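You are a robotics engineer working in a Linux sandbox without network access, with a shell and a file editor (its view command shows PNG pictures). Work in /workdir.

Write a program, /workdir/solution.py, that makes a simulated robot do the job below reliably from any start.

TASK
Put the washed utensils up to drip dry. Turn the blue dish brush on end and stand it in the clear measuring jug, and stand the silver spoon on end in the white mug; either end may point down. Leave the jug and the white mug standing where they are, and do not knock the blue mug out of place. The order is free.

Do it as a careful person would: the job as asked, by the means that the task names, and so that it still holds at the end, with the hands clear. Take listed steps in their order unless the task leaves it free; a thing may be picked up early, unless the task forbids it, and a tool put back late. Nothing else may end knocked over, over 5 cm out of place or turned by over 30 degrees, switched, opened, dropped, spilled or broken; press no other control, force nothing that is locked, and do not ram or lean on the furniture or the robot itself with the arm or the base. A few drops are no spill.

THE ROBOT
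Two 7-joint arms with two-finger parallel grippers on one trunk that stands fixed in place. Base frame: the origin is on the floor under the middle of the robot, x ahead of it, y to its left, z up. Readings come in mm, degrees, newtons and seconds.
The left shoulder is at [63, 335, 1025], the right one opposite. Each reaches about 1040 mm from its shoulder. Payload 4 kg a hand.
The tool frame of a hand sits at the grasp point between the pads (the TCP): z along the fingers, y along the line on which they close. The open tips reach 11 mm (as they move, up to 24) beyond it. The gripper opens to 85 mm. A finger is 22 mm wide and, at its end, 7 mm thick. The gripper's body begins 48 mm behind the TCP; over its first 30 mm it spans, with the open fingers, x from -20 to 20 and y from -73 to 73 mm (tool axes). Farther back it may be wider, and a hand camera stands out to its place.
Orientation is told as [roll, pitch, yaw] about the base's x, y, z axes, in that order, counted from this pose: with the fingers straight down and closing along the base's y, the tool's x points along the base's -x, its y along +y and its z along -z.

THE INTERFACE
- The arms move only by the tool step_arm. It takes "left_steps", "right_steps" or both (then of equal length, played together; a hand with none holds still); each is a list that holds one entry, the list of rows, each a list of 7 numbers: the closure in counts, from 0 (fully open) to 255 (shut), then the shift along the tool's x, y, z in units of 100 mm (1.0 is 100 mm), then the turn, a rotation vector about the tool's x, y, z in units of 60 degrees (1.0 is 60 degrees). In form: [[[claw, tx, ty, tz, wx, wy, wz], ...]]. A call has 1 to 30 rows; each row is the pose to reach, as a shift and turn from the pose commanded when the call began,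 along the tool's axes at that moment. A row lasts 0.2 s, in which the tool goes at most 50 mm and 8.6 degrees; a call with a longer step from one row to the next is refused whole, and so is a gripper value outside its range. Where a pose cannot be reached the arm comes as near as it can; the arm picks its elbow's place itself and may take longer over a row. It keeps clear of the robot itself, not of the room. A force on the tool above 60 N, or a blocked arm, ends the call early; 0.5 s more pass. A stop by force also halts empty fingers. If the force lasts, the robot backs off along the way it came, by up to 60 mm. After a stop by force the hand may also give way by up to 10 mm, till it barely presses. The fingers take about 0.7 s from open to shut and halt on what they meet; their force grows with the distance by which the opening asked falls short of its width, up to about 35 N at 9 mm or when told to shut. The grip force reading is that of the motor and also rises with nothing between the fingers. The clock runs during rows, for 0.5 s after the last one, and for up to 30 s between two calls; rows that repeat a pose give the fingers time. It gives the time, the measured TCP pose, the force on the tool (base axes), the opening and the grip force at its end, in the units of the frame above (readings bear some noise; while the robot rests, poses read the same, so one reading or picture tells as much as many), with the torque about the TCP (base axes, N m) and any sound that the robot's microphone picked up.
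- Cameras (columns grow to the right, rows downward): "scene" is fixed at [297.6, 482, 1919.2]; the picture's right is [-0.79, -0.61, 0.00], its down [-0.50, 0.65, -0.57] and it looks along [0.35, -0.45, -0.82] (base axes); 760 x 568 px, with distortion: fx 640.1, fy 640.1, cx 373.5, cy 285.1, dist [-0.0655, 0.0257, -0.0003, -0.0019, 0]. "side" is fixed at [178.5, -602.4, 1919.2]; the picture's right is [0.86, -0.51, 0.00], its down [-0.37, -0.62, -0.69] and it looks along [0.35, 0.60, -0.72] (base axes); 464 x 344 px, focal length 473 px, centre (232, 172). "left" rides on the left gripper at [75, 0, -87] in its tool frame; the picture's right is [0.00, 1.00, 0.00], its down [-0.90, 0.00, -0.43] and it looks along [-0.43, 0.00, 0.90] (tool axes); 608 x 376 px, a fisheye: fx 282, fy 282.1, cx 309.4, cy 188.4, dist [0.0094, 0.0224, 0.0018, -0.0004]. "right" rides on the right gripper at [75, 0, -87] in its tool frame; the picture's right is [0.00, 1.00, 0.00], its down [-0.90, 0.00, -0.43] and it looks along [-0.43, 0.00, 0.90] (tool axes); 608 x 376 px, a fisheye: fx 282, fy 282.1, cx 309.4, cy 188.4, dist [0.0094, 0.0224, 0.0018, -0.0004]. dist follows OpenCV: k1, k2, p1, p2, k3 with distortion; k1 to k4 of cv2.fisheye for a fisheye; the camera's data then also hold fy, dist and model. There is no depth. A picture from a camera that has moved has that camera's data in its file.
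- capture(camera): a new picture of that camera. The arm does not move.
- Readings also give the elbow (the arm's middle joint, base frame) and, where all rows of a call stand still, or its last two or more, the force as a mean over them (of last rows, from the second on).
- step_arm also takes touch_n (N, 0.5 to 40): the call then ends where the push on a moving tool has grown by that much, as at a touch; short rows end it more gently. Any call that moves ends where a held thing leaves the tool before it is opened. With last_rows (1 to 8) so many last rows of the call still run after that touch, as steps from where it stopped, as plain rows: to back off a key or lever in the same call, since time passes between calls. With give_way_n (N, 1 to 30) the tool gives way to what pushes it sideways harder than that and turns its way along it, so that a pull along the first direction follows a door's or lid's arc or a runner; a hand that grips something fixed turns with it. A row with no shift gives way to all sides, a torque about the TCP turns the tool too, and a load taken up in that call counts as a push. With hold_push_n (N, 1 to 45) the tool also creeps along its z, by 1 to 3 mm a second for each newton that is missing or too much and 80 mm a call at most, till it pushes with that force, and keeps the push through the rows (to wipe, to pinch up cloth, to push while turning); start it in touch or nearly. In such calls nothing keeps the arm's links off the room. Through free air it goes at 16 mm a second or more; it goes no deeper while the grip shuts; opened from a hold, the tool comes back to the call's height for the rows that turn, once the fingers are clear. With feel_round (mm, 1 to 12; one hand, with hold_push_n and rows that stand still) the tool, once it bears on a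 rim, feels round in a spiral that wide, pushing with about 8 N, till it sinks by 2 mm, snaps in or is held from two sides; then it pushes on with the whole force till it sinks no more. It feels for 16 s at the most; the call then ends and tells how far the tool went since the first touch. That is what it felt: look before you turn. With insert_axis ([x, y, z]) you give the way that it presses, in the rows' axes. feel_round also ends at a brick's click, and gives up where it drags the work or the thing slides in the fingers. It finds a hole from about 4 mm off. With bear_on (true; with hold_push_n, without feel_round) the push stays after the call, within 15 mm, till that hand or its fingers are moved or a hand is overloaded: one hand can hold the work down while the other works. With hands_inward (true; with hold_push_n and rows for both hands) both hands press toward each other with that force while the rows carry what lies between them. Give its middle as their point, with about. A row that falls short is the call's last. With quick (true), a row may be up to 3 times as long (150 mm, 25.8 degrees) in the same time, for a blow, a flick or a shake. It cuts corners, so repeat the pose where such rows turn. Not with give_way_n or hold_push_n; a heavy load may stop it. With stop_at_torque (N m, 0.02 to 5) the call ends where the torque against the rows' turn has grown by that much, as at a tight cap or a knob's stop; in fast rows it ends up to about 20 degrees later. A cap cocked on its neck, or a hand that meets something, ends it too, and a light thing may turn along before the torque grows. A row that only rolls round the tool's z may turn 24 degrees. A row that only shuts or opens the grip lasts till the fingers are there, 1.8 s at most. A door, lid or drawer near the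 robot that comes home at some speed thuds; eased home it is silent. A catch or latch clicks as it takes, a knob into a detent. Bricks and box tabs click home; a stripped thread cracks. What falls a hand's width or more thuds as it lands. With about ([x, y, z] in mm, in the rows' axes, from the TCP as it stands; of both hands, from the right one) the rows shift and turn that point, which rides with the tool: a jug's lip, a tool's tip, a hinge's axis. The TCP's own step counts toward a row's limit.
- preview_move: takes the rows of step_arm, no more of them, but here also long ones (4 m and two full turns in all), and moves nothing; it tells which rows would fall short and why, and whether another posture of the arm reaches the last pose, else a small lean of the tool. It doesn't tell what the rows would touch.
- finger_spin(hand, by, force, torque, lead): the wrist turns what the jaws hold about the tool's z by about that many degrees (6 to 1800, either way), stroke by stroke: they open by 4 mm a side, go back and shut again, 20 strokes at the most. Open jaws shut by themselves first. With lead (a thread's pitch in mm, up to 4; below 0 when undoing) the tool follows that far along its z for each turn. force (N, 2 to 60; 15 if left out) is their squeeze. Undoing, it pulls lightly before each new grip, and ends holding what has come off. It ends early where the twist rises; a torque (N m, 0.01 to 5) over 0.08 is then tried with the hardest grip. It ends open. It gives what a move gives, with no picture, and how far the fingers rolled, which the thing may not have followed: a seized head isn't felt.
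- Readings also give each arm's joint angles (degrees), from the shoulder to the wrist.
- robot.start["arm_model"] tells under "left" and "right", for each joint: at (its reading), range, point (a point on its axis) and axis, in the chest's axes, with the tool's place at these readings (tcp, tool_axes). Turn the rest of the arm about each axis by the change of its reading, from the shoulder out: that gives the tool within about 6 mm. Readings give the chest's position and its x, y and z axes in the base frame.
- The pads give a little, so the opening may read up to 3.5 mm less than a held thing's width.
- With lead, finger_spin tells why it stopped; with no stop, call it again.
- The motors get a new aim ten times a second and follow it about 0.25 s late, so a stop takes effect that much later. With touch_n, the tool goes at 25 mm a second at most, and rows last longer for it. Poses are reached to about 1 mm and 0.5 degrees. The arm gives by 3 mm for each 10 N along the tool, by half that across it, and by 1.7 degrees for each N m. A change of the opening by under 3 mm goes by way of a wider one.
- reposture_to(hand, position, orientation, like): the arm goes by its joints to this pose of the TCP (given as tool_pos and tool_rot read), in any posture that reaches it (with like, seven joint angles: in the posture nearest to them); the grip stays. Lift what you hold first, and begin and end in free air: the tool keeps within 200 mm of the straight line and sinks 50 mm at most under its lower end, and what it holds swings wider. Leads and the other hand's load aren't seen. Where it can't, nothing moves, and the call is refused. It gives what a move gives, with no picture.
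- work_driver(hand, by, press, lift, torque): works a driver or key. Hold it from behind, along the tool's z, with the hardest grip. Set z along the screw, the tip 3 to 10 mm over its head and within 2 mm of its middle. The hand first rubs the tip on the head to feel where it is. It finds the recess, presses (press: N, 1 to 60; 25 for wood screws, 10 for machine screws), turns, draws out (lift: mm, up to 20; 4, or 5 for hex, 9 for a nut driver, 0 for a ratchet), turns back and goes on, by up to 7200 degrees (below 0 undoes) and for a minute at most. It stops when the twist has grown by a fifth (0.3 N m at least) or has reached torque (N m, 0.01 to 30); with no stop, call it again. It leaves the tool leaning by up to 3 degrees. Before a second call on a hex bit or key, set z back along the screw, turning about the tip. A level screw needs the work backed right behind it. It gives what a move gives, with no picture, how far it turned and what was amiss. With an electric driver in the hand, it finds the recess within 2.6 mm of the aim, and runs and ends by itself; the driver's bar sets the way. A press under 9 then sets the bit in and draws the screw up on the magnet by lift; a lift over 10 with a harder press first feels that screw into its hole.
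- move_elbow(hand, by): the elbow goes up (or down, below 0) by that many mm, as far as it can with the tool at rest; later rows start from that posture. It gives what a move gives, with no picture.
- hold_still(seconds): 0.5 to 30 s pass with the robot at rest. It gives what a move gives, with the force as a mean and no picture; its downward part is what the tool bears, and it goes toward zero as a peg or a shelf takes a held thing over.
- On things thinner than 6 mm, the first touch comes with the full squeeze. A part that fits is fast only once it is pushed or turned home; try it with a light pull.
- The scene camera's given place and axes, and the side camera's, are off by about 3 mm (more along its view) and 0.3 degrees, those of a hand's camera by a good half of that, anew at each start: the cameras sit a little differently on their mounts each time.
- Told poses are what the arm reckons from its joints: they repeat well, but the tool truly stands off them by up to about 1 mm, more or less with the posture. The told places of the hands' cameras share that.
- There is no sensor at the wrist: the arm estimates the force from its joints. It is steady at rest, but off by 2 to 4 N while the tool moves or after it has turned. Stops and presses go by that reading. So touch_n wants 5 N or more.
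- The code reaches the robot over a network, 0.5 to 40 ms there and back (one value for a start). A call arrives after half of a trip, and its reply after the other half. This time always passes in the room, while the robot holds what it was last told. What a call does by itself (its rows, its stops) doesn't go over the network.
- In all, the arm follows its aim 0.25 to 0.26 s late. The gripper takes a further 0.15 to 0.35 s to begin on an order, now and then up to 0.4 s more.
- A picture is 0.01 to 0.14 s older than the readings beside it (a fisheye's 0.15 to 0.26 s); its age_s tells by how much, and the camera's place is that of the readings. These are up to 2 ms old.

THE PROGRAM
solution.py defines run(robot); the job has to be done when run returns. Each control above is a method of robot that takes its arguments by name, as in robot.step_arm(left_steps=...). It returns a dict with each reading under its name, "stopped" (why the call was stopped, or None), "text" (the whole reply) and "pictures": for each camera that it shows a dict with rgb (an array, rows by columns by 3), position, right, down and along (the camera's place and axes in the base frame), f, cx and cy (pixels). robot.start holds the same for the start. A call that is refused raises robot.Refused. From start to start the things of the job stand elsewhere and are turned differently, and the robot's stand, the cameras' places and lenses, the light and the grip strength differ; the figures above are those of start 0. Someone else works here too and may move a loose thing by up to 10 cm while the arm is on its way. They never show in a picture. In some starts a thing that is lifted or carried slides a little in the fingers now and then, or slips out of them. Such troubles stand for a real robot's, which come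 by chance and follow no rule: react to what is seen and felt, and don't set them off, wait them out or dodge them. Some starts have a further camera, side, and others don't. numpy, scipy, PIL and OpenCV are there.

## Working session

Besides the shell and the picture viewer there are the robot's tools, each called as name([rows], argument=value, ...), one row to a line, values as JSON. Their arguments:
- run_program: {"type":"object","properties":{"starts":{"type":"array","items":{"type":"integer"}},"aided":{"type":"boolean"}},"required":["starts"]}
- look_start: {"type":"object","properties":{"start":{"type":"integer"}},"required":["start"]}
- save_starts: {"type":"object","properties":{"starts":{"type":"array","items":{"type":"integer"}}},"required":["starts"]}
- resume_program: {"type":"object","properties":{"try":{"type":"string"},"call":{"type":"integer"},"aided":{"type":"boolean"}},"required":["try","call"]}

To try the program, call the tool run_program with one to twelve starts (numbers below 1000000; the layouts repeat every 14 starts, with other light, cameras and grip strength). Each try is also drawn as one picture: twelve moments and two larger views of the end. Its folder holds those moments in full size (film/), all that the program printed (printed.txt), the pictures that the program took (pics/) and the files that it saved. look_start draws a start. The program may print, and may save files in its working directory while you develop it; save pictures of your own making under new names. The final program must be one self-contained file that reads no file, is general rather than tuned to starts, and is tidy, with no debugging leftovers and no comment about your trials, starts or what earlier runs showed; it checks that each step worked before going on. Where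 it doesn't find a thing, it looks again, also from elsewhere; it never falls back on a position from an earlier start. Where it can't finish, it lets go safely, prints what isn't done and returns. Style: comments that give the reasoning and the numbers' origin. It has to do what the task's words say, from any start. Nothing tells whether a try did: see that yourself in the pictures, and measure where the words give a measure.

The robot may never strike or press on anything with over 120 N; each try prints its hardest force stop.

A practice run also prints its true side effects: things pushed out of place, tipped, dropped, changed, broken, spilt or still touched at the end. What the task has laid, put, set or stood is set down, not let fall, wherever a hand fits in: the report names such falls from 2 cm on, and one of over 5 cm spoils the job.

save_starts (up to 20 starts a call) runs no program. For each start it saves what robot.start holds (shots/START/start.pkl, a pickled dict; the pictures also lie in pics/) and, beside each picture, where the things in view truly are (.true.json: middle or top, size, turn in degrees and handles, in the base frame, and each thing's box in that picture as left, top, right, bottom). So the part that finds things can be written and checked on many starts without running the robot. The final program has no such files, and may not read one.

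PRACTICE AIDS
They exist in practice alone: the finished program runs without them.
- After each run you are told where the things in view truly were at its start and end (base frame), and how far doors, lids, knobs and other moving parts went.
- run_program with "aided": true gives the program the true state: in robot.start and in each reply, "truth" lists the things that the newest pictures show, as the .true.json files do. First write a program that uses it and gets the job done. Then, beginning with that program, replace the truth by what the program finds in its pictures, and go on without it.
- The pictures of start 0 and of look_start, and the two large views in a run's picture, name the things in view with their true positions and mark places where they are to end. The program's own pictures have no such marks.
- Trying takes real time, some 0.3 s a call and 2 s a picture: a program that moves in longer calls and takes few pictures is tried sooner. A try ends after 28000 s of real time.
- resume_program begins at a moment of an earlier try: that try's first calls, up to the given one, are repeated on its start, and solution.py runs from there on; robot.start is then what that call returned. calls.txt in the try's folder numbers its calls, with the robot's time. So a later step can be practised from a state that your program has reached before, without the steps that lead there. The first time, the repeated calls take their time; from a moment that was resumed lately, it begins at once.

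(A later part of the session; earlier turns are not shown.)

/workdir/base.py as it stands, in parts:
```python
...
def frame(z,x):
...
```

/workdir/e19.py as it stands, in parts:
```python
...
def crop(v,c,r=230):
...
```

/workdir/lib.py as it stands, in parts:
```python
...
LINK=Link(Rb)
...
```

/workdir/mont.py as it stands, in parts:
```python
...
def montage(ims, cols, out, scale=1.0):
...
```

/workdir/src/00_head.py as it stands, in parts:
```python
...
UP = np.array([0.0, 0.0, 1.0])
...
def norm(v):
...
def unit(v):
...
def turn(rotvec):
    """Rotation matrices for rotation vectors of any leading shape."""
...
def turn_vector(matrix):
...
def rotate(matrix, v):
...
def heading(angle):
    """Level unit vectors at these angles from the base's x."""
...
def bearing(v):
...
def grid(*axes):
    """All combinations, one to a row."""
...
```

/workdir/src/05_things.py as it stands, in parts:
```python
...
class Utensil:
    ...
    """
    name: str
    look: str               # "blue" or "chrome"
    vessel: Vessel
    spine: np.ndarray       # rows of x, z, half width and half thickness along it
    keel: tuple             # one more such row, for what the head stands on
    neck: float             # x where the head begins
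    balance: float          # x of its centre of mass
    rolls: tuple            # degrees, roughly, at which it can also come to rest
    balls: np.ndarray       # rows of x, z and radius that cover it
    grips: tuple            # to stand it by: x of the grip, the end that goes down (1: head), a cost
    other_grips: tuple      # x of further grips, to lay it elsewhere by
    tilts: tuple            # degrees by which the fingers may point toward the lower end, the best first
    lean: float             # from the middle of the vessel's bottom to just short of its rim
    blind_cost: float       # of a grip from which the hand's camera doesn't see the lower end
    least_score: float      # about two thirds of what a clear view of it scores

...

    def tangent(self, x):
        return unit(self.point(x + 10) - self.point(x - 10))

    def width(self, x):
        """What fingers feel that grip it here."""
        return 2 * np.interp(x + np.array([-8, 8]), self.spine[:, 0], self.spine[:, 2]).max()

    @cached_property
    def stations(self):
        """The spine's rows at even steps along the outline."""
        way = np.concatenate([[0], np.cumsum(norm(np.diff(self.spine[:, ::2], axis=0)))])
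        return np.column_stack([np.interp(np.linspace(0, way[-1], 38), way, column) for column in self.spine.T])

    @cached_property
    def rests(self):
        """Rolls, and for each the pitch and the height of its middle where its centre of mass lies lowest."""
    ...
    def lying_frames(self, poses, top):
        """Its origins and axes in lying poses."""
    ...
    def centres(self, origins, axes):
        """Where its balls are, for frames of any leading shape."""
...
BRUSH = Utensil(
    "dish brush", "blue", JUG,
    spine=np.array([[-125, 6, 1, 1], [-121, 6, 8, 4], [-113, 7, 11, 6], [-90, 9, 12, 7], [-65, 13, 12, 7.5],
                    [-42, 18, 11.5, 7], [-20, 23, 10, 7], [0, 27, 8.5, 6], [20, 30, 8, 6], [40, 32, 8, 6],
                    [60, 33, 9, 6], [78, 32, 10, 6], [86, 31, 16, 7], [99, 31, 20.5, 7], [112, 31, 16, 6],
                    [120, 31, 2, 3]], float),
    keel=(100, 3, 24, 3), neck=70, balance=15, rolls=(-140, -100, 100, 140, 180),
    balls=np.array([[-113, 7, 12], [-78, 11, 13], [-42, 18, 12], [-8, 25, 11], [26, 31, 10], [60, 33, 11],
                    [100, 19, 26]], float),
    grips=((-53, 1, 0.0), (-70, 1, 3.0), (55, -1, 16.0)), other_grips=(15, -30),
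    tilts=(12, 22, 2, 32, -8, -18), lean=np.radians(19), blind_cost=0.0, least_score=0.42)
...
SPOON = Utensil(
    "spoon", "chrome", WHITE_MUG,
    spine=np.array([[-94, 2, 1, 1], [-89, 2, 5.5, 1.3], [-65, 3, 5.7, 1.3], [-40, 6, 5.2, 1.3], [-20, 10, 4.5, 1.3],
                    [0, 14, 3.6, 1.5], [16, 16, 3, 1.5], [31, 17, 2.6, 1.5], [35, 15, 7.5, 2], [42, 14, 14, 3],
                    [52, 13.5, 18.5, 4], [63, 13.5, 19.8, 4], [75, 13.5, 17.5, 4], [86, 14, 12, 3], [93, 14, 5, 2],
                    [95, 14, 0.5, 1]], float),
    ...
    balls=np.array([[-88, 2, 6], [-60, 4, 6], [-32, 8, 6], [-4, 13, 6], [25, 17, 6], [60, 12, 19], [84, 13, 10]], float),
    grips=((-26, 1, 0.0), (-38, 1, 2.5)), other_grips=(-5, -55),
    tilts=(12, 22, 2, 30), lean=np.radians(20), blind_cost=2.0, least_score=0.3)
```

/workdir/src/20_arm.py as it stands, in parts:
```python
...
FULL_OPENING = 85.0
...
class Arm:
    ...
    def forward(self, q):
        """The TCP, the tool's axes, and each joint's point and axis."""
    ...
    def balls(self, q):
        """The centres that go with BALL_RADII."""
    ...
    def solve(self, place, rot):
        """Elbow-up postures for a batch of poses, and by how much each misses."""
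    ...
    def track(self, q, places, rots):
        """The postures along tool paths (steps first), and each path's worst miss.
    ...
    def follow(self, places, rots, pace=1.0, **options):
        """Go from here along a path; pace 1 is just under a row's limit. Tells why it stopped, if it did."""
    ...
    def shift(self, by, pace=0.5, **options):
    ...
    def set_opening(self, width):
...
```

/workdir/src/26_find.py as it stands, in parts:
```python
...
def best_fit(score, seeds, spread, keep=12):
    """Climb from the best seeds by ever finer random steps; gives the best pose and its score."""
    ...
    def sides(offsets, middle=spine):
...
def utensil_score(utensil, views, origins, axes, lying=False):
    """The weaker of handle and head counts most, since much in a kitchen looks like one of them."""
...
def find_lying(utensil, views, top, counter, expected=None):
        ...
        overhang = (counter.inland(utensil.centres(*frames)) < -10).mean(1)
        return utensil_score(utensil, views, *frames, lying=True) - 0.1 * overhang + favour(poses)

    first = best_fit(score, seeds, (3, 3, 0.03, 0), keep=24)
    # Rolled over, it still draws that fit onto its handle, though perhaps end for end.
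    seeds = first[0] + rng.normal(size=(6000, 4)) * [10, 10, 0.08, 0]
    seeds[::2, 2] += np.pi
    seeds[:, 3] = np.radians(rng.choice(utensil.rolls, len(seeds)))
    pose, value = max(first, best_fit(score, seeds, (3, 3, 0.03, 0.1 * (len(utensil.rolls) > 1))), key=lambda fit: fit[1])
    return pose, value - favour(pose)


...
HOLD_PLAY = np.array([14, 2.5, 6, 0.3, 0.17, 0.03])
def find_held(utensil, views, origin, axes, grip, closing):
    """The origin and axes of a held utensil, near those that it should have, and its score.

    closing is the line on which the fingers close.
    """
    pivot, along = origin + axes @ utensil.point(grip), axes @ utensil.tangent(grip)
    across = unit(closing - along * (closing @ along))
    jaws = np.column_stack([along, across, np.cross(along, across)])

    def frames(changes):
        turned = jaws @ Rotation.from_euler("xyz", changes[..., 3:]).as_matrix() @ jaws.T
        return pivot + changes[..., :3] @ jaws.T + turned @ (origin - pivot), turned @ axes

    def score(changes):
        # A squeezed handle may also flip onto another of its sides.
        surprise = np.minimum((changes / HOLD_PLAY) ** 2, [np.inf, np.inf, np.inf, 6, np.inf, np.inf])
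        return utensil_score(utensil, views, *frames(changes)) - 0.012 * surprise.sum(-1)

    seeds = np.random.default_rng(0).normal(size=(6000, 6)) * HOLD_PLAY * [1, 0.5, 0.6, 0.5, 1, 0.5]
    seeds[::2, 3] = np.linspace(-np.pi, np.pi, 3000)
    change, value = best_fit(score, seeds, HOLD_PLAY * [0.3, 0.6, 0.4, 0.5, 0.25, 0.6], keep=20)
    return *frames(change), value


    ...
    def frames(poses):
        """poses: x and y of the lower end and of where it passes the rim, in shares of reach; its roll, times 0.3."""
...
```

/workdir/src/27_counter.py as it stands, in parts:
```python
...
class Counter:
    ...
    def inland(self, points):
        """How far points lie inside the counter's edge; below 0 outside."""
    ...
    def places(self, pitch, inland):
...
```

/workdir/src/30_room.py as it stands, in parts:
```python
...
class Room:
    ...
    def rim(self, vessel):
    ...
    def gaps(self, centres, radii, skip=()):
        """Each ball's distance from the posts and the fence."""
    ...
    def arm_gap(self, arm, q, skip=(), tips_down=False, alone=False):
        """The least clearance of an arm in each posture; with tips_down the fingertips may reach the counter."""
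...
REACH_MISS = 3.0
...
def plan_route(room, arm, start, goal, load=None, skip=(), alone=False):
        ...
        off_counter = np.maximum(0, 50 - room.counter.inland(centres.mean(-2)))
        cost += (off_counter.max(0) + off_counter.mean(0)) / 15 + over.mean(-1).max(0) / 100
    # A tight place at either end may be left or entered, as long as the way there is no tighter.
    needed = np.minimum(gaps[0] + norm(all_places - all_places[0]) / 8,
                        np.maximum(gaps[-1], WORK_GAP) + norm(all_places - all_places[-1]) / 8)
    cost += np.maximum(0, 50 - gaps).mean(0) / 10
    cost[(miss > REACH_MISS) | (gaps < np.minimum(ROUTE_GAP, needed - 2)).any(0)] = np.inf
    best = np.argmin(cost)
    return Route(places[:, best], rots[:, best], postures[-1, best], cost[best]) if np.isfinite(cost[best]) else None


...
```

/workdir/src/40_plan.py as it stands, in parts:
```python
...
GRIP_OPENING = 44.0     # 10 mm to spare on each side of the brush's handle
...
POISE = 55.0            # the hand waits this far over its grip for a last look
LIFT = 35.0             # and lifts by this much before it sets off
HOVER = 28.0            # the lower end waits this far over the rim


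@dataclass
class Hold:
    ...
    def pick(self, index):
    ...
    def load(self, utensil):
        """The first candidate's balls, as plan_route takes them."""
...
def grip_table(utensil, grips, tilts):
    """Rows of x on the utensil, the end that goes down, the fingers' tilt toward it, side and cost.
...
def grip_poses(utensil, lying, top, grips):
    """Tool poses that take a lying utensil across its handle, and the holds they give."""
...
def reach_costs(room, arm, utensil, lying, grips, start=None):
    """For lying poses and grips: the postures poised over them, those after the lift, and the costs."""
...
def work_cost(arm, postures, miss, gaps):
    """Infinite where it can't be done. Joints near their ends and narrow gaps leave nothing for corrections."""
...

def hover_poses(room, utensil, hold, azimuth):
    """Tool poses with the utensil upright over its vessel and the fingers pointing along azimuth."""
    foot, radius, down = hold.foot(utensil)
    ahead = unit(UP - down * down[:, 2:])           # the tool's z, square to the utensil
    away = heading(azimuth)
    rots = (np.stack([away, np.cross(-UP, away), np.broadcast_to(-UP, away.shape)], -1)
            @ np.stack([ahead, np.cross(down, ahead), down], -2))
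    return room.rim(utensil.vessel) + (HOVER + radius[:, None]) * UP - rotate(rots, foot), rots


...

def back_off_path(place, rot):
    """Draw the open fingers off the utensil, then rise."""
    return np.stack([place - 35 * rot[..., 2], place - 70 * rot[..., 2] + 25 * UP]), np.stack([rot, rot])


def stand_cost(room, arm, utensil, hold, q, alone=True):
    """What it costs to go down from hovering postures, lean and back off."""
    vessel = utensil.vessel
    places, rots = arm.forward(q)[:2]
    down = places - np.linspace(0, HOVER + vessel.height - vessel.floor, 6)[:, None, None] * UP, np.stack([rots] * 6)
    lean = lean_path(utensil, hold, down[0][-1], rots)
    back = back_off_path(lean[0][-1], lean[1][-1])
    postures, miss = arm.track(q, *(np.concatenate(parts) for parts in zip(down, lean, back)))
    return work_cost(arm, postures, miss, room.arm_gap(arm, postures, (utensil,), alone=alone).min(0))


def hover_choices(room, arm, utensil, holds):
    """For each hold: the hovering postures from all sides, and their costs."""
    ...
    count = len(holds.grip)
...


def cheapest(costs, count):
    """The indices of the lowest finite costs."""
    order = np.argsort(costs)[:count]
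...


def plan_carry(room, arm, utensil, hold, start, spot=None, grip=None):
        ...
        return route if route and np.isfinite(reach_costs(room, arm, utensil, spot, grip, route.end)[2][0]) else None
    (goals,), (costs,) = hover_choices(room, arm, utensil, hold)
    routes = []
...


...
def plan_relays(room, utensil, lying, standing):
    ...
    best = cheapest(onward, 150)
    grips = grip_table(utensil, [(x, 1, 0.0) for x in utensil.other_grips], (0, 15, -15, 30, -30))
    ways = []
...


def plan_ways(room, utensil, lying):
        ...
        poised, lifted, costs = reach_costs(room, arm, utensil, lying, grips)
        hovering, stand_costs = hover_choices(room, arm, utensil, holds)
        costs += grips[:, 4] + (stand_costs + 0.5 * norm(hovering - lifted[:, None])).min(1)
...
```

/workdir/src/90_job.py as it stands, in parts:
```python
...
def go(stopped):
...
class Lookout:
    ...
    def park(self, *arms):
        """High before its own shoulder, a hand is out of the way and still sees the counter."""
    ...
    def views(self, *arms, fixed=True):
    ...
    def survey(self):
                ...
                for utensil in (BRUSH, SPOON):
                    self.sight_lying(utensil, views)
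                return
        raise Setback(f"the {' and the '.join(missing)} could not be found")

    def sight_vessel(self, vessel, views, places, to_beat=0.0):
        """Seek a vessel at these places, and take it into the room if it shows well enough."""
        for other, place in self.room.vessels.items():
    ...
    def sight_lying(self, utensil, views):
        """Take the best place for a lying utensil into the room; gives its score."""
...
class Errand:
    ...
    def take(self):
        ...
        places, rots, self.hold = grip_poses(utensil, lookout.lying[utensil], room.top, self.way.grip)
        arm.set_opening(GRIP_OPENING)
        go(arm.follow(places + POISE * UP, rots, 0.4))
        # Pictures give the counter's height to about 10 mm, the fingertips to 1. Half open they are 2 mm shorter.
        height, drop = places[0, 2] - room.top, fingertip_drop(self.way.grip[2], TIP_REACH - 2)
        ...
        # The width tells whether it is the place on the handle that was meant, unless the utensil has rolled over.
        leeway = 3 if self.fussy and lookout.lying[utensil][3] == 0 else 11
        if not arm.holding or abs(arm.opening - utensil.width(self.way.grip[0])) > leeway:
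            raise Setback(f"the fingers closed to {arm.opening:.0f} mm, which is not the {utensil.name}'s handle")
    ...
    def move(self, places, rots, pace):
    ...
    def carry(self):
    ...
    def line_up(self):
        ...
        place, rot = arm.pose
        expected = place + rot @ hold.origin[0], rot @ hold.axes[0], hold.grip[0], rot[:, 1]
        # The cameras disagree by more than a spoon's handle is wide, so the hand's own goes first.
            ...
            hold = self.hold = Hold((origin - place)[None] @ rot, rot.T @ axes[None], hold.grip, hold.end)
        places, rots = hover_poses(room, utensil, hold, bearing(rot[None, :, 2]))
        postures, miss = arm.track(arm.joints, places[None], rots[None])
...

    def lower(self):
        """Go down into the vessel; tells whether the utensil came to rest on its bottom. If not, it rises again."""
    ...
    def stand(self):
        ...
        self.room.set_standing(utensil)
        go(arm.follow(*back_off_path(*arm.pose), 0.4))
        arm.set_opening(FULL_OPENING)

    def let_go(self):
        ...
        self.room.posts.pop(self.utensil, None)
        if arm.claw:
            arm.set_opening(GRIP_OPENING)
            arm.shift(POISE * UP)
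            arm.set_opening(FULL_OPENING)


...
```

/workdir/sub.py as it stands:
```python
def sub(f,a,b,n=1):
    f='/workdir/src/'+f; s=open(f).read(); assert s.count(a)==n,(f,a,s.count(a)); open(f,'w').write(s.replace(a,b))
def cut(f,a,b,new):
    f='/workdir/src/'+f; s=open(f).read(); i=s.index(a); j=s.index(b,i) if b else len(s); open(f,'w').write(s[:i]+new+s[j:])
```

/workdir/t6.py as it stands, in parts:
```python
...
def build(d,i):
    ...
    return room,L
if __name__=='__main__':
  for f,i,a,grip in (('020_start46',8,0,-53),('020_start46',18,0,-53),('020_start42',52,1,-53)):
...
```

```bash
cd /workdir; cat > ed.py <<'E'
from sub import *
# --- opening gate in the held fit
sub('26_find.py','''    closing is the line on which the fingers close.
    """''','''    closing runs from one finger's pad to the other's.
    """''')
sub('26_find.py','''        # A squeezed handle may also flip onto another of its sides.
        surprise = np.minimum((changes / HOLD_PLAY) ** 2, [np.inf, np.inf, np.inf, 6, np.inf, np.inf])
        return utensil_score(utensil, views, *frames(changes)) - 0.012 * surprise.sum(-1)
''','''        # A squeezed handle may also flip onto another of its sides; the opening tells that to 1.5 mm.
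        origins, turned = frames(changes)
        surprise = np.minimum((changes / HOLD_PLAY) ** 2, [np.inf, np.inf, np.inf, 6, np.inf, np.inf]).sum(-1)
        surprise += ((utensil.width(grip, unit(closing) @ turned) - norm(closing)) / 1.5) ** 2
        return utensil_score(utensil, views, origins, turned) - 0.012 * surprise
''')
cut('05_things.py','    def width(self, x):','    @cached_property','''    def width(self, x, closing):
        """What fingers feel that grip it at x, closing along this direction of its frame."""
        section = [np.interp([x - 8, x + 8], self.spine[:, 0], half).max() for half in self.spine.T[2:]]
        return 2 * norm(closing[..., 1:] * section)

''')
sub('90_job.py','hold.grip[0], rot[:, 1]','hold.grip[0], arm.opening * rot[:, 1]')
sub('90_job.py','''        leeway = 3 if self.fussy and lookout.lying[utensil][3] == 0 else 11
        if not arm.holding or abs(arm.opening - utensil.width(self.way.grip[0])) > leeway:''','''        leeway = 3 if self.fussy and lookout.lying[utensil][3] == 0 else 11
        if not arm.holding or abs(arm.opening - utensil.width(self.way.grip[0], self.hold.axes[0, 1])) > leeway:''')
# --- half open all the time
sub('90_job.py','''        arm.set_opening(GRIP_OPENING)
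        go(arm.follow(places + POISE * UP''','''        go(arm.follow(places + POISE * UP''')
sub('90_job.py','''        go(arm.follow(*back_off_path(*arm.pose), 0.4))
        arm.set_opening(FULL_OPENING)
''','''        go(arm.follow(*back_off_path(*arm.pose), 0.4))
''')
sub('90_job.py','''        if arm.claw:
            arm.set_opening(GRIP_OPENING)
            arm.shift(POISE * UP)
            arm.set_opening(FULL_OPENING)
''','''        arm.set_opening(GRIP_OPENING)
        arm.shift(POISE * UP)
''')
sub('90_job.py','''                    self.sight_lying(utensil, views)
                return
''','''                    self.sight_lying(utensil, views)
                # From here on the hands go between things, and are no wider than their balls allow for.
                for arm in arms:
                    arm.set_opening(GRIP_OPENING)
                return
''')
# --- slanted entry
cut('40_plan.py','def hover_poses','def back_off_path','''def hover_poses(room, utensil, hold, azimuth, slant):
    """Tool poses with the lower end over the vessel's middle and the fingers pointing along azimuth.

    slant is the angle by which the utensil leans away from the hand.
    """
    foot, radius, down = hold.foot(utensil)
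    ahead = unit(UP - down * down[:, 2:])           # the tool's z, square to the utensil
    away = heading(azimuth)
    hinge = np.cross(UP, away)
    upright = (np.stack([away, -hinge, np.broadcast_to(-UP, away.shape)], -1)
               @ np.stack([ahead, np.cross(down, ahead), down], -2))
    rots = turn(hinge * slant[:, None]) @ upright
    return room.rim(utensil.vessel) + (HOVER + radius[:, None]) * UP - rotate(rots, foot), rots


def slant_of(utensil, hold, rots):
    down = rotate(rots, hold.foot(utensil)[2])
    return -np.arcsin((down * heading(bearing(rots[..., 2]))).sum(-1))


def lean_path(utensil, hold, places, rots):
    """Tip a standing utensil away from the hand, its lower end staying where it is."""
    foot = hold.foot(utensil)[0]
    angles = utensil.lean - np.maximum(0, slant_of(utensil, hold, rots))
    leaned = turn(unit(np.cross(UP, rots[..., 2])) * angles[:, None] * np.linspace(0, 1, 4)[1:, None, None]) @ rots
    return places + rotate(rots, foot) - rotate(leaned, foot), leaned


''')
sub('40_plan.py','''    return work_cost(arm, postures, miss, room.arm_gap(arm, postures, (utensil,), alone=alone).min(0))
''','''    gaps = room.arm_gap(arm, postures, (utensil,), alone=alone).min(0)
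    return work_cost(arm, postures, miss, gaps) + 6 * np.abs(slant_of(utensil, hold, rots))
''')
cut('40_plan.py','def hover_choices','def cheapest','''def hover_choices(room, arm, utensil, holds, slants):
    """For each hold: the hovering postures from all sides, and their costs."""
    azimuths = bearing(room.rim(utensil.vessel) - arm.shoulder) + np.radians(np.arange(-120, 121, 10))
    count = len(holds.grip)
    index, azimuth, slant = grid(np.arange(count), azimuths, slants).T
    holds = holds.pick(index.astype(int))
    q, miss = arm.solve(*hover_poses(room, utensil, holds, azimuth, slant))
    cost = np.where(miss < 1, stand_cost(room, arm, utensil, holds, q), np.inf)
    return q.reshape(count, -1, 7), cost.reshape(count, -1)


''')
sub('40_plan.py','hover_choices(room, arm, utensil, hold)','hover_choices(room, arm, utensil, hold, SLANTS)')
sub('40_plan.py','''        hovering, stand_costs = hover_choices(room, arm, utensil, holds)''','''        # The slants are kept in reserve, for when it turns in the fingers.
        hovering, stand_costs = hover_choices(room, arm, utensil, holds, [0.0])''')
sub('40_plan.py','''HOVER = 28.0            # the lower end waits this far over the rim
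''','''HOVER = 28.0            # the lower end waits this far over the rim
SLANTS = np.radians([-12, -6, 0, 6, 12])    # going down at 12 degrees, a handle still passes the rim by 15 mm
''')
cut('90_job.py','        places, rots = hover_poses(room, utensil, hold','    def lower','''        places, rots = hover_poses(room, utensil, hold, np.full(len(SLANTS), bearing(rot[:, 2])), SLANTS)
        postures, miss = arm.track(arm.joints, *(np.stack([part] * 3) for part in (places, rots)))
        costs = stand_cost(room, arm, utensil, hold, postures[-1]) + norm(places - place) / 30
        costs[(norm(places - place) > 50) | (norm(arm.forward(postures[-1])[0] - places) > REACH_MISS)] = np.inf
        best = cheapest(costs, 1)
        if not len(best):
            self.carry()
            return False
        if np.isinf(stand_cost(room, arm, utensil, hold, postures[-1, best], alone=False)[0]):
            lookout.park(other)
        self.move(places[best], rots[best], 0.3)
        return True

''')
sub('90_job.py','''        postures, miss = arm.track(arm.joints, *(np.stack([part] * 3) for part in (places, rots)))
        costs = stand_cost(room, arm, utensil, hold, postures[-1]) + norm(places - place) / 30
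        costs[(norm(places - place) > 50) | (norm(arm.forward(postures[-1])[0] - places) > REACH_MISS)] = np.inf
''','''        (postures,), miss = arm.track(arm.joints, places[None], rots[None])
        costs = stand_cost(room, arm, utensil, hold, postures) + norm(places - place) / 30
        costs[(norm(places - place) > 50) | (miss > REACH_MISS)] = np.inf
''')
sub('90_job.py','postures[-1, best]','postures[best]')
# --- more relay grips
sub('05_things.py','other_grips=(15, -30)','other_grips=(15, -30, 45, -70, -103)')
sub('05_things.py','other_grips=(-5, -55)','other_grips=(-5, -35, 18, -60)')
sub('40_plan.py','''    grips = grip_table(utensil, [(x, 1, 0.0) for x in utensil.other_grips], (0, 15, -15, 30, -30))''','''    grips = grip_table(utensil, [(x, 1, ((x - utensil.balance) / 55) ** 2) for x in utensil.other_grips],
                       (0, 15, -15, 30, -30, 45, -45))''')
E
python3 ed.py
cat > e22.py <<'E'
# regression of held fits on logged line_up snapshots
from lib import *
from t6 import build
for f in sys.argv[1:]:
  d=pickle.load(open('runs/%s/data.pkl'%f,'rb')); take=None
  for i,s in enumerate(d):
    if s['tag']=='take': take=i
    if s['tag']!='line_up': continue
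    V=views(s); arm=[a for a in LINK.arms if a.name==V[0].camera][0]; place,rot=arm.pose
    u=min((BRUSH,SPOON),key=lambda u:norm(np.array(s['truth'][u.name]['centre'])-place)); t=s['truth'][u.name]
    L=s['lying'][u.name]; LINK.latest=d[take]['latest']; p0,r0=arm.pose; LINK.latest=s['latest']
    G=grip_table(u,u.grips,u.tilts); P,R,H=grip_poses(u,L,910,G); k=np.argmin(norm(P+POISE*UP-p0)+300*norm(turn_vector(R@r0.T))); h=H.pick([k])
    ex=place+rot@h.origin[0],rot@h.axes[0],h.grip[0],arm.opening*rot[:,1]; out=''
    for W in ([V[:1],V] if u is SPOON else [V]):
        o,A,sc=find_held(u,W,*ex); out+=' | %.2f e%.0f d%.0f/%.0f'%(sc,norm(o+A[:,2]*t['size'][2]/2-t['centre']),norm(o-ex[0]),np.degrees(norm(turn_vector(ex[1].T@A))))
    print(f,i,u.name,'w%.1f'%arm.opening,G[k,[0,3]],out,flush=True)
E
export OMP_NUM_THREADS=1; (python3 e22.py 020_start42 020_start44 020_start45 020_start46 > v/o1 2>&1 & python3 e22.py 020_start47 020_start48 020_start49 > v/o2 2>&1; wait); cat v/o1 v/o2
```

```text
020_start42 21 spoon w9.5 [-26.   1.]  | 0.75 e2 d4/2 | 0.59 e2 d4/4
020_start42 51 dish brush w19.6 [-53.  -1.]  | 0.72 e3 d13/15
020_start42 52 dish brush w19.6 [-53.  -1.]  | 0.62 e1 d11/23
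020_start42 56 dish brush w16.0 [-53.  -1.]  | 0.63 e5 d7/5
020_start44 11 dish brush w24.8 [-53.  -1.]  | 0.64 e2 d16/12
020_start44 20 spoon w9.9 [-26.   1.]  | 0.74 e1 d5/5 | 0.46 e3 d8/11
020_start45 8 dish brush w25.0 [-53.  -1.]  | 0.62 e4 d4/2
020_start45 14 spoon w9.9 [-26.   1.]  | 0.66 e2 d1/1 | 0.46 e4 d4/8
020_start46 8 dish brush w24.8 [-53.  -1.]  | 0.67 e4 d5/6
020_start46 18 dish brush w24.8 [-53.  -1.]  | 0.66 e5 d6/4
020_start46 22 spoon w2.8 [-26.   1.]  | 0.55 e8 d24/95 | 0.43 e9 d24/93
020_start46 31 dish brush w24.8 [-53.  -1.]  | 0.49 e6 d11/23
020_start47 14 dish brush w24.8 [-53.  -1.]  | 0.71 e8 d9/11
020_start47 20 spoon w10.0 [-26.   1.]  | 0.71 e1 d2/2 | 0.50 e4 d4/1
020_start48 11 dish brush w24.8 [-53.  -1.]  | 0.63 e3 d0/5
020_start48 17 spoon w9.9 [-26.   1.]  | 0.66 e2 d2/4 | 0.44 e2 d2/0
020_start49 8 dish brush w24.8 [-70.  -1.]  | 0.68 e3 d5/7
020_start49 14 spoon w9.9 [-26.   1.]  | 0.66 e2 d3/3 | 0.44 e6 d5/7
```

```bash
cd /workdir; cat > e23.py <<'E'
from lib import *
from e19 import draw,crop
d=pickle.load(open('runs/020_start46/data.pkl','rb')); ims=[]
for i in (22,23):
    s=d[i]; print(s['truth']['spoon'],s['truth']['white mug'],s['vessels']['white mug'],s['latest']['left_tool_pos'],s['latest']['left_tool_rot'],s['latest']['left_gripper_width'],s['latest']['left_contact_force'])
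    for v in views(s):
        if v.camera=='side' and i==22: continue
        v.im=cv2.resize(v.rgb[...,::-1],None,fx=2,fy=2,interpolation=cv2.INTER_CUBIC); ims.append(crop(v,[545,76,1050 if i==22 else 1000],190))
montage(ims,3,'v/a.png',1)
for f in ('44','45','47','48','49'):
    d=pickle.load(open('runs/020_start%s/data.pkl'%f,'rb')); s=[s for s in d if s['tag']=='lower'][-1]; print(s['truth']['spoon']['centre'],s['truth']['spoon']['tilt'],s['truth']['spoon']['foot_top_z'],s['truth']['white mug']['centre'],d[0]['truth']['white mug']['centre'])
E
python3 e23.py
```

```text
{'name': 'spoon', 'centre': [543.0, 82.0, 1127.0], 'size': [189.0, 39.0, 18.0], 'yaw': 81.0, 'tilt': 100, 'foot_top_z': [1032.0, 1222.0], 'handles': [[542.0, 78.0, 1153.0]]} {'name': 'mug', 'centre': [552.0, 60.0, 957.0], 'size': [116.0, 78.0, 95.0], 'yaw': -60.0, 'tilt': 0, 'foot_top_z': [910.0, 1005.0], 'handles': [[579.0, 14.0, 965.0]]} [543.74588372  77.25800711   5.18362788] [364.6, 173.5, 1370.5] [0.2, 50.4, 151.7] 85.2 [-2.7, 2.6, 1.6]
{'name': 'spoon', 'centre': [546.0, 76.0, 1009.0], 'size': [189.0, 39.0, 18.0], 'yaw': -7.0, 'tilt': 90, 'foot_top_z': [913.0, 1106.0], 'handles': [[539.0, 78.0, 1035.0]]} {'name': 'mug', 'centre': [555.0, 61.0, 957.0], 'size': [116.0, 78.0, 95.0], 'yaw': -68.0, 'tilt': 0, 'foot_top_z': [910.0, 1005.0], 'handles': [[575.0, 12.0, 965.0]]} [543.74588372  77.25800711   5.18362788] [364.5, 173.5, 1370.6] [0.2, 50.4, 151.7] 85.2 [-1.3, 2.6, 0.0]
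[512.0, 53.0, 1012.0] 91 [917.0, 1106.0] [521.0, 68.0, 957.0] [522.0, 68.0, 957.0]
[526.0, 153.0, 1012.0] 92 [917.0, 1107.0] [519.0, 133.0, 957.0] [519.0, 133.0, 957.0]
[540.0, 75.0, 1012.0] 91 [917.0, 1106.0] [520.0, 81.0, 957.0] [520.0, 81.0, 957.0]
[564.0, 128.0, 1011.0] 95 [916.0, 1106.0] [546.0, 128.0, 957.0] [546.0, 128.0, 957.0]
[544.0, 122.0, 1012.0] 90 [917.0, 1107.0] [558.0, 133.0, 957.0] [558.0, 133.0, 957.0]
```

View /workdir/v/a.png

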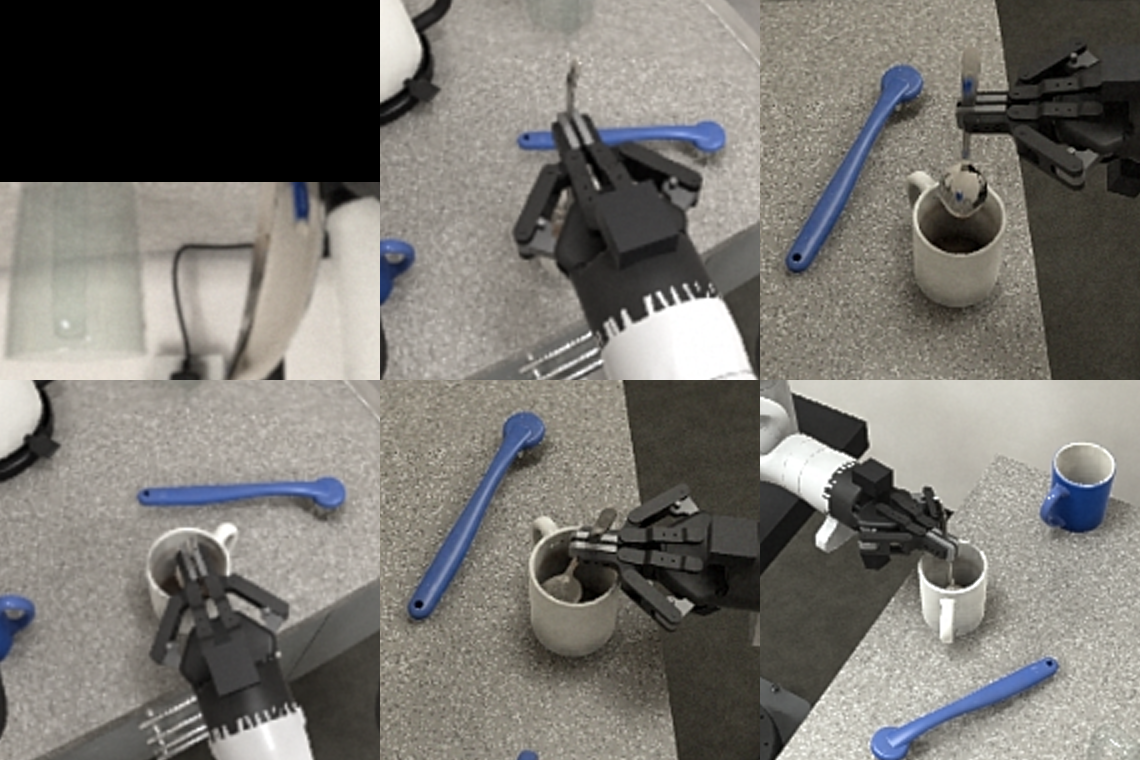

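```bash
cd /workdir; cat > e24.py <<'E'
from lib import *
from t6 import build
from e19 import C
import lib
def test(f,idx,u=BRUSH):
  d=pickle.load(open('runs/%s/data.pkl'%f,'rb'))
  for i in idx:
    s=d[i]; V=views(s); t=s['truth'][u.name]; true=np.array([*t['centre'][:2],np.radians(t['yaw']),0]); out=''
    for roll in (0,90,100,110,120,130,140,150,160,170,180):
        best=None
        for sg in (1,-1):
            seeds=true+np.random.default_rng(0).normal(size=(500,4))*[8,8,.1,0]; seeds[:,3]=np.radians(sg*roll)
            p,sc=best_fit(lambda P:utensil_score(u,V,*u.lying_frames(P,910.),lying=True),seeds,(3,3,.03,0),keep=4)
            if best is None or sc>best[1]: best=p,sc
        p,sc=best; o,R=u.lying_frames(p,910.); e=(o+R[:,2]*t['size'][2]/2-t['centre'])@turn(true[2]*UP)
        out+=' %d:%.2f(%d,%d)'%(np.degrees(p[3]).round(),sc,e[0],e[1])
    print(f[-2:],i,s['tag'],t['tilt'],out,flush=True)
if sys.argv[1]=='a': test('020_start42',(15,25,27,43,44,46,47))
else: test('020_start42',(49,50,54,55)); test('019_start41',(15,16))
E
export OMP_NUM_THREADS=1; (python3 e24.py a > v/o1 2>&1 & python3 e24.py b > v/o2 2>&1; wait); cat v/o1 v/o2
```

```text
42 15 locate 138  0:0.28(-1,-5) 90:0.40(0,-2) 100:0.41(4,-1) 110:0.43(3,-1) 120:0.47(3,-1) 130:0.51(3,-1) 140:0.55(7,-2) 150:0.59(8,-3) 160:0.61(0,-3) 170:0.57(1,-3) 180:0.50(0,-2)
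42 25 locate 138  0:0.32(5,-4) 90:0.42(0,-2) 100:0.45(0,-1) 110:0.48(0,-1) 120:0.53(-1,-1) 130:0.57(-4,-1) 140:0.58(0,-2) 150:0.60(2,-2) 160:0.62(8,-3) 170:0.58(8,-3) 180:0.50(0,-2)
42 27 locate 138  0:0.32(4,-4) 90:0.42(0,-1) 100:0.45(0,-1) 110:0.48(0,-1) 120:0.52(-1,-1) 130:0.56(-5,-1) 140:0.57(0,-2) 150:0.59(-3,-3) 160:0.60(1,-3) 170:0.56(0,-3) 180:0.50(0,-2)
42 43 locate 138  0:0.31(8,-3) 90:0.43(0,-1) 100:0.45(0,-1) 110:0.48(2,-2) 120:0.52(3,-1) 130:0.54(1,-1) 140:0.55(5,-2) 150:0.60(13,-4) 160:0.60(13,-3) -170:0.55(24,-10) 180:0.48(0,-2)
42 44 take 138  0:0.27(2,0) 90:0.36(-5,0) 100:0.38(5,-1) 110:0.42(3,-1) 120:0.47(2,0) 130:0.54(4,0) 140:0.59(4,0) 150:0.62(12,0) 160:0.62(9,-1) 170:0.53(-3,0) 180:0.45(1,2)
42 46 locate 138  0:0.30(4,-3) 90:0.46(0,-1) 100:0.47(-1,-1) 110:0.49(0,-1) 120:0.54(2,-1) 130:0.57(2,-1) 140:0.61(1,-2) 150:0.65(2,-2) 160:0.67(7,-3) 170:0.63(0,-2) 180:0.53(0,-2)
42 47 take 138  0:0.30(-3,-4) 90:0.49(2,0) 100:0.51(-1,1) 110:0.55(-1,1) 120:0.59(0,0) 130:0.65(-1,0) 140:0.67(0,0) 150:0.68(8,-1) 160:0.71(6,-2) 170:0.67(4,-1) 180:0.58(1,-1)
42 49 locate 138  0:0.31(-25,3) 90:0.37(4,2) 100:0.47(4,2) 110:0.56(3,2) 120:0.65(0,1) 130:0.69(0,0) 140:0.71(0,0) 150:0.71(0,0) 160:0.70(2,-1) 170:0.65(4,-1) 180:0.59(-2,-2)
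42 50 take 138  0:0.36(4,-1) -90:0.31(-18,-4) 100:0.31(2,0) 110:0.34(0,0) 120:0.38(0,0) 130:0.44(-10,0) 140:0.49(16,0) 150:0.52(13,0) 160:0.51(6,0) 170:0.46(2,0) 180:0.42(1,2)
42 54 locate 96  0:0.36(0,0) 90:0.62(0,0) 100:0.66(-1,0) 110:0.66(-2,-1) 120:0.65(0,-1) 130:0.61(0,-2) 140:0.56(1,-1) 150:0.49(0,0) 160:0.45(2,-6) 170:0.45(1,-4) 180:0.43(1,-3)
42 55 take 96  0:0.33(7,-7) 90:0.53(-1,1) 100:0.54(-4,0) 110:0.53(-15,1) 120:0.52(-14,1) 130:0.48(-15,2) 140:0.45(-14,3) 150:0.36(-15,3) 160:0.29(-2,4) 170:0.23(2,4) 180:0.22(-6,9)
41 15 run 142  0:0.26(-2,1) -90:0.46(-1,0) -100:0.51(5,0) -110:0.54(7,0) -120:0.58(6,0) -130:0.68(3,-1) -140:0.76(0,-1) -150:0.81(1,0) -160:0.81(0,0) -170:0.75(0,0) 180:0.66(-2,0)
41 16 run 142  0:0.33(0,0) -90:0.46(3,-2) -100:0.53(12,-3) -110:0.59(12,-2) -120:0.65(12,-1) -130:0.70(0,-1) -140:0.75(0,0) -150:0.78(-1,0) -160:0.76(0,0) -170:0.66(1,1) 180:0.59(-2,2)
```

```bash
cd /workdir; cat > ed.py <<'E'
from sub import *
sub('26_find.py',"best_fit(score, seeds, (3, 3, 0.03, 0.1 * (len(utensil.rolls) > 1)))","best_fit(score, seeds, (3, 3, 0.03, 0))")
sub('05_things.py',"rolls=(-140, -100, 100, 140, 180)","rolls=(-140, -100, 100, 140)")
sub('05_things.py',"degrees, roughly, at which","degrees at which")
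E
python3 ed.py
cat > t7.py <<'E'
from lib import *
from t6 import build
import matplotlib; matplotlib.use('Agg'); import matplotlib.pyplot as plt
fs=sys.argv[2:]; fig,axs=plt.subplots(2,len(fs),figsize=(4.2*len(fs),8),squeeze=False); rng=np.random.default_rng(0)
for col,f in enumerate(fs):
    d=pickle.load(open('runs/%s/data.pkl'%f,'rb')); room,L=build(d,5)
    for row,u in enumerate((BRUSH,SPOON)):
        ax=axs[row,col]; P=room.counter.places(10,20); P=P[rng.integers(len(P),size=900)]
        S=np.column_stack([P,rng.uniform(0,7,len(P)),np.radians(rng.choice((0,0,0)+u.rolls[:1]+u.rolls[-1:],len(P)))]); c=u.centres(*u.lying_frames(S,910.))
        ok=(room.gaps(c,u.balls[:,2],(u,)).min(1)>-8)&(room.counter.inland(c).min(1)>-20)&(np.minimum(norm(S[:,:2]-L[u][:2]),norm(S[:,:2]-room.vessels[u.vessel][:2]))<200); S=S[ok][:120]
        G=grip_table(u,[(x,1,0) for x in u.other_grips],(0,15,-15,30,-30,45,-45)); best=np.full(len(S),np.inf)
        for arm in LINK.arms:
            todo=np.where(np.isinf(best))[0]
            if len(todo): best[todo]=reach_costs(room,arm,u,np.repeat(S[todo],len(G),0),np.tile(G,(len(todo),1)))[2].reshape(len(todo),-1).min(1)
        ax.contour(room.counter.plane[...,1],room.counter.plane[...,0],room.counter.depth,[0],colors='k')
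        for th,ps in room.posts.items():
            if th is not u:
                for x,y,r,h in ps: ax.add_patch(plt.Circle((y,x),r,color='b',alpha=.3))
        for s,b in zip(S,best):
            e=s[:2]+np.outer([-1,1],heading(s[2])[:2])*(u.spine[-1,0]); ax.plot(e[:,1],e[:,0],'g' if np.isfinite(b) else 'r',lw=.4 if np.isfinite(b) else 1)
        ax.set_xlim(500,-450); ax.set_ylim(400,1200); ax.set_aspect('equal'); ax.set_title('%s %s %d/%d'%(f[-2:],u.name,np.isinf(best).sum(),len(S)))
plt.tight_layout(); plt.savefig(sys.argv[1],dpi=75)
E
export OMP_NUM_THREADS=1; time (python3 t7.py v/a1.png 020_start42 020_start45 > v/o1 2>&1 & python3 t7.py v/a2.png 020_start46 020_start49 > v/o2 2>&1; wait); cat v/o1 v/o2; python3 mont.py v/a.png 2 1 v/a1.png v/a2.png
```

```text
Traceback (most recent call last):
  File "/workdir/t7.py", line 3, in <module>
    import matplotlib; matplotlib.use('Agg'); import matplotlib.pyplot as plt
    ^^^^^^^^^^^^^^^^^
ModuleNotFoundError: No module named 'matplotlib'
Traceback (most recent call last):
  File "/workdir/t7.py", line 3, in <module>
    import matplotlib; matplotlib.use('Agg'); import matplotlib.pyplot as plt
    ^^^^^^^^^^^^^^^^^
ModuleNotFoundError: No module named 'matplotlib'
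real	0m0.299s
user	0m0.558s
sys	0m0.028s
[ WARN:0@0.006] global loadsave.cpp:275 findDecoder imread_('v/a1.png'): can't open/read file: check file path/integrity
[ WARN:0@0.006] global loadsave.cpp:275 findDecoder imread_('v/a2.png'): can't open/read file: check file path/integrity
Traceback (most recent call last):
  File "/workdir/mont.py", line 13, in <module>
    montage([cv2.imread(f) for f in sys.argv[4:]],cols,out,sc)
    ~~~~~~~^^^^^^^^^^^^^^^^^^^^^^^^^^^^^^^^^^^^^^^^^^^^^^^^^^^
  File "/workdir/mont.py", line 3, in montage
    ims=[cv2.resize(i,None,fx=scale,fy=scale,interpolation=cv2.INTER_AREA if scale<1 else cv2.INTER_CUBIC) for i in ims]
         ~~~~~~~~~~^^^^^^^^^^^^^^^^^^^^^^^^^^^^^^^^^^^^^^^^^^^^^^^^^^^^^^^^^^^^^^^^^^^^^^^^^^^^^^^^^^^^^^^
cv2.error: OpenCV(4.12.0) /io/opencv/modules/imgproc/src/resize.cpp:4208: error: (-215:Assertion failed) !ssize.empty() in function 'resize'
```

View /workdir/v/a.png

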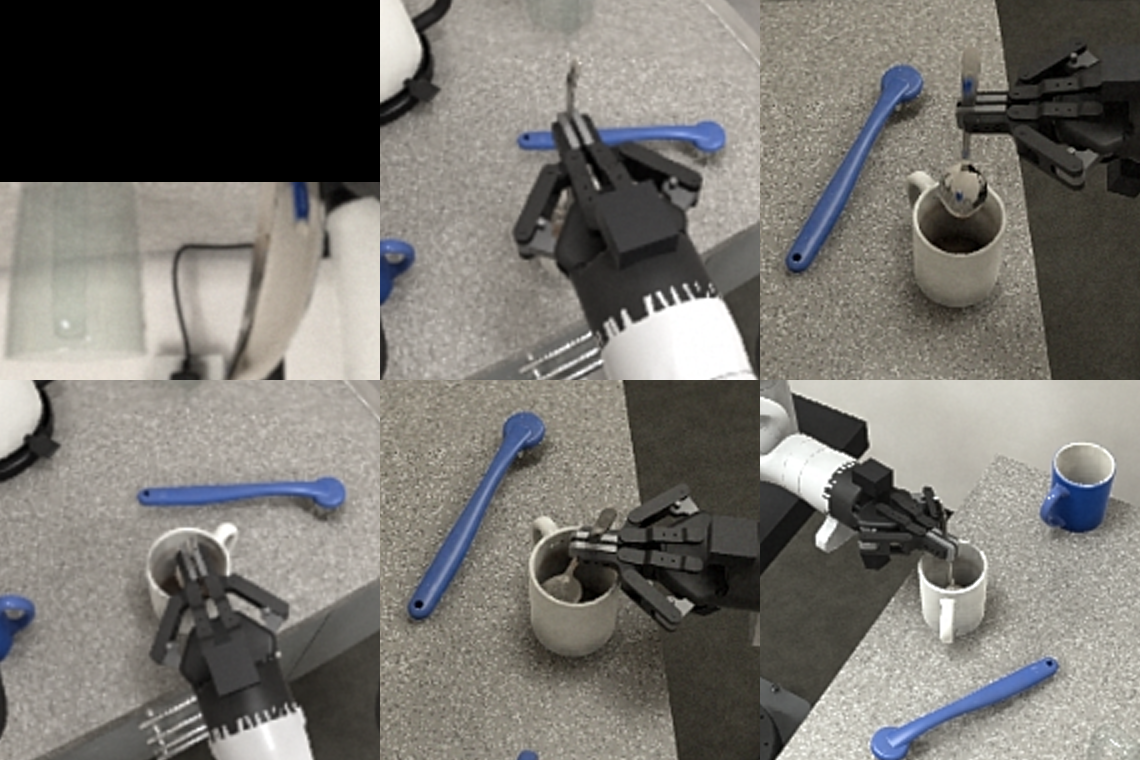

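```bash
cd /workdir; cat > t7.py <<'E'
from lib import *
from t6 import build
def samples(room,L,u,rng,n=120):
    P=room.counter.places(10,20); P=P[rng.integers(len(P),size=1500)]
    S=np.column_stack([P,rng.uniform(0,7,len(P)),np.radians(rng.choice((0,0,0)+u.rolls[:1]+u.rolls[-1:],len(P)))]); c=u.centres(*u.lying_frames(S,910.))
    ok=(room.gaps(c,u.balls[:,2],(u,)).min(1)>-8)&(room.counter.inland(c).min(1)>-20)&(np.minimum(norm(S[:,:2]-L[u][:2]),norm(S[:,:2]-room.vessels[u.vessel][:2]))<200); return S[ok][:n]
px=lambda p:(int((480-p[1])*.45),int((1200-p[0])*.45))
if __name__=='__main__':
  ims=[]; rng=np.random.default_rng(0)
  for f in sys.argv[2:]:
    d=pickle.load(open('runs/%s/data.pkl'%f,'rb')); room,L=build(d,5)
    for u in (BRUSH,SPOON):
        S=samples(room,L,u,rng); G=relay_grips(u) if 'relay_grips' in globals() else grip_table(u,[(x,1,0) for x in u.other_grips],(0,15,-15,30,-30,45,-45)); best=np.full(len(S),np.inf)
        for arm in LINK.arms:
          for g in np.array_split(G,len(G)//14):
            todo=np.where(np.isinf(best))[0]
            if len(todo): best[todo]=reach_costs(room,arm,u,np.repeat(S[todo],len(g),0),np.tile(g,(len(todo),1)))[2].reshape(len(todo),-1).min(1)
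        im=np.full((370,420,3),255,np.uint8)
        for p in room.counter.places(4,0): cv2.circle(im,px(p),1,(225,225,225),-1)
        for th,ps in room.posts.items():
            if th is not u:
                for x,y,r,h in ps: cv2.circle(im,px((x,y)),int(r*.45),(255,120,60),1)
        for s,b in zip(S,best):
            e=s[:2]+np.outer([-1,1],heading(s[2])[:2])*(u.spine[-1,0]); cv2.line(im,px(e[0]),px(e[1]),(120,200,120) if np.isfinite(b) else (0,0,255),1,cv2.LINE_AA)
        cv2.putText(im,'%s %s %d/%d'%(f[-2:],u.name,np.isinf(best).sum(),len(S)),(5,20),0,.6,(0,0,0)); ims.append(im)
  montage(ims,4,sys.argv[1])
E
export OMP_NUM_THREADS=1; time (python3 t7.py v/a1.png 020_start42 020_start45 > v/o1 2>&1 & python3 t7.py v/a2.png 020_start46 020_start49 > v/o2 2>&1; wait); cat v/o1 v/o2; python3 mont.py v/a.png 1 .85 v/a1.png v/a2.png
```

```text
real	0m12.441s
user	0m22.549s
sys	0m0.942s
```

View /workdir/v/a.png

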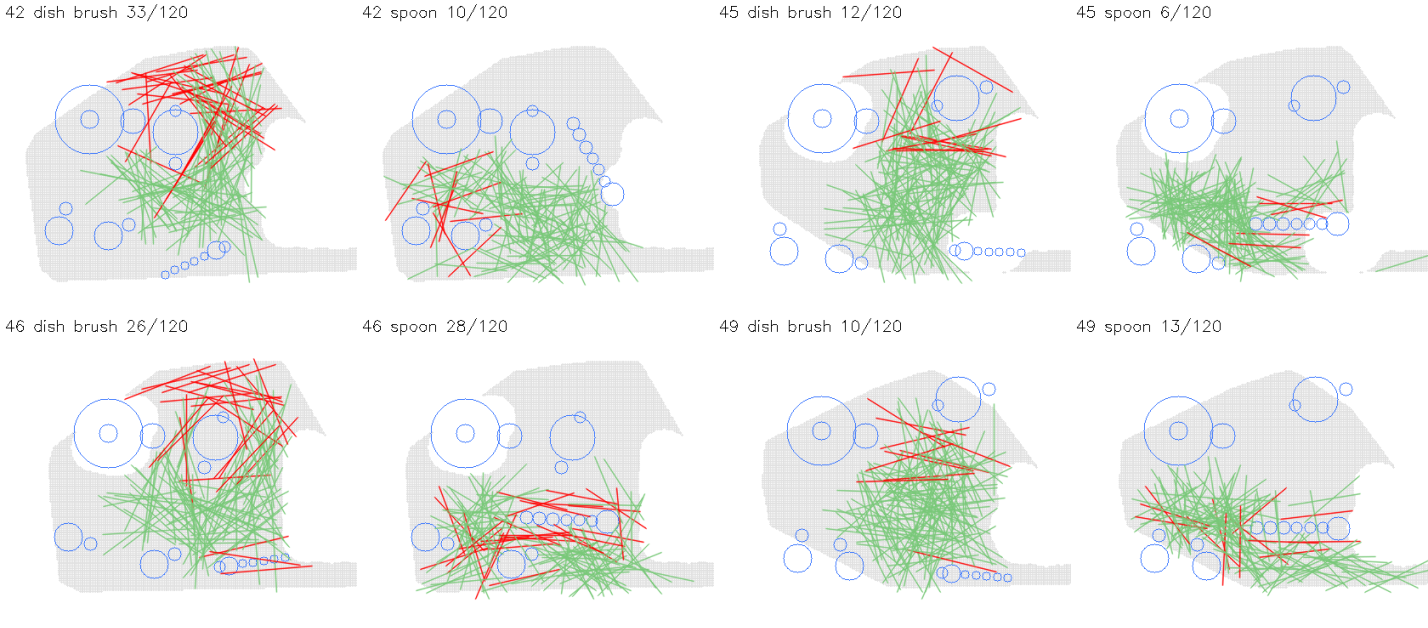

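```bash
cd /workdir; cat > t8.py <<'E'
from lib import *
from t6 import build
from t7 import samples,px
def swung(lying,x,angle):
    yaw=lying[...,2]+angle
    return np.concatenate([lying[...,:2]+x[...,None]*(heading(lying[...,2])-heading(yaw))[...,:2],yaw[...,None],np.broadcast_to(lying[...,3:],yaw.shape+(1,))],-1)
ims=[]; rng=np.random.default_rng(0)
for f in sys.argv[2:]:
    d=pickle.load(open('runs/%s/data.pkl'%f,'rb')); room,L=build(d,5); posts=dict(room.posts)
    for u in (BRUSH,SPOON):
        room.posts={k:v for k,v in posts.items() if k not in(BRUSH,SPOON)}
        S=samples(room,L,u,rng); G=grip_table(u,[(x,1,0) for x in u.other_grips],(0,15,-15,30,-30,45,-45)); best=np.full(len(S),np.inf); left=[]
        for sk in (0,20,35,50):
          for sg in ((1,-1) if sk else (1,)):
            for arm in LINK.arms:
              for g in np.array_split(G,len(G)//14):
                todo=np.where(np.isinf(best))[0]
                if not len(todo): continue
                P=np.repeat(S[todo],len(g),0); gg=np.tile(g,(len(todo),1)); a=np.radians(sk*sg)
                gap=lambda Q:room.gaps(u.centres(*u.lying_frames(Q,910.)),u.balls[:,2],(u,))
                g0=np.minimum(gap(P),5); clear=np.all([(gap(swung(P,gg[:,0],np.full(len(P),a*k)))>=g0-1).all(1) for k in(.33,.66,1)],0)
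                best[todo]=np.where(clear,reach_costs(room,arm,u,swung(P,gg[:,0],np.full(len(P),a)),gg)[2],np.inf).reshape(len(todo),-1).min(1)
          left.append(int(np.isinf(best).sum()))
          if sk==35: b35=best.copy()
        im=np.full((370,420,3),255,np.uint8)
        for p in room.counter.places(4,0): cv2.circle(im,px(p),1,(225,225,225),-1)
        for th,ps in room.posts.items():
            for x,y,r,h in ps: cv2.circle(im,px((x,y)),int(r*.45),(255,120,60),1)
        for s,b in zip(S,b35):
            e=s[:2]+np.outer([-1,1],heading(s[2])[:2])*(u.spine[-1,0]); cv2.line(im,px(e[0]),px(e[1]),(120,200,120) if np.isfinite(b) else (0,0,255),1,cv2.LINE_AA)
        cv2.putText(im,'%s %s %s'%(f[-2:],u.name,left),(5,20),0,.6,(0,0,0)); ims.append(im)
montage(ims,4,sys.argv[1])
E
export OMP_NUM_THREADS=1; time (python3 t8.py v/a1.png 020_start42 020_start45 > v/o1 2>&1 & python3 t8.py v/a2.png 020_start46 020_start49 > v/o2 2>&1; wait); cat v/o1 v/o2; python3 mont.py v/a.png 1 .85 v/a1.png v/a2.png
```

```text
real	0m33.267s
user	0m53.927s
sys	0m1.111s
```

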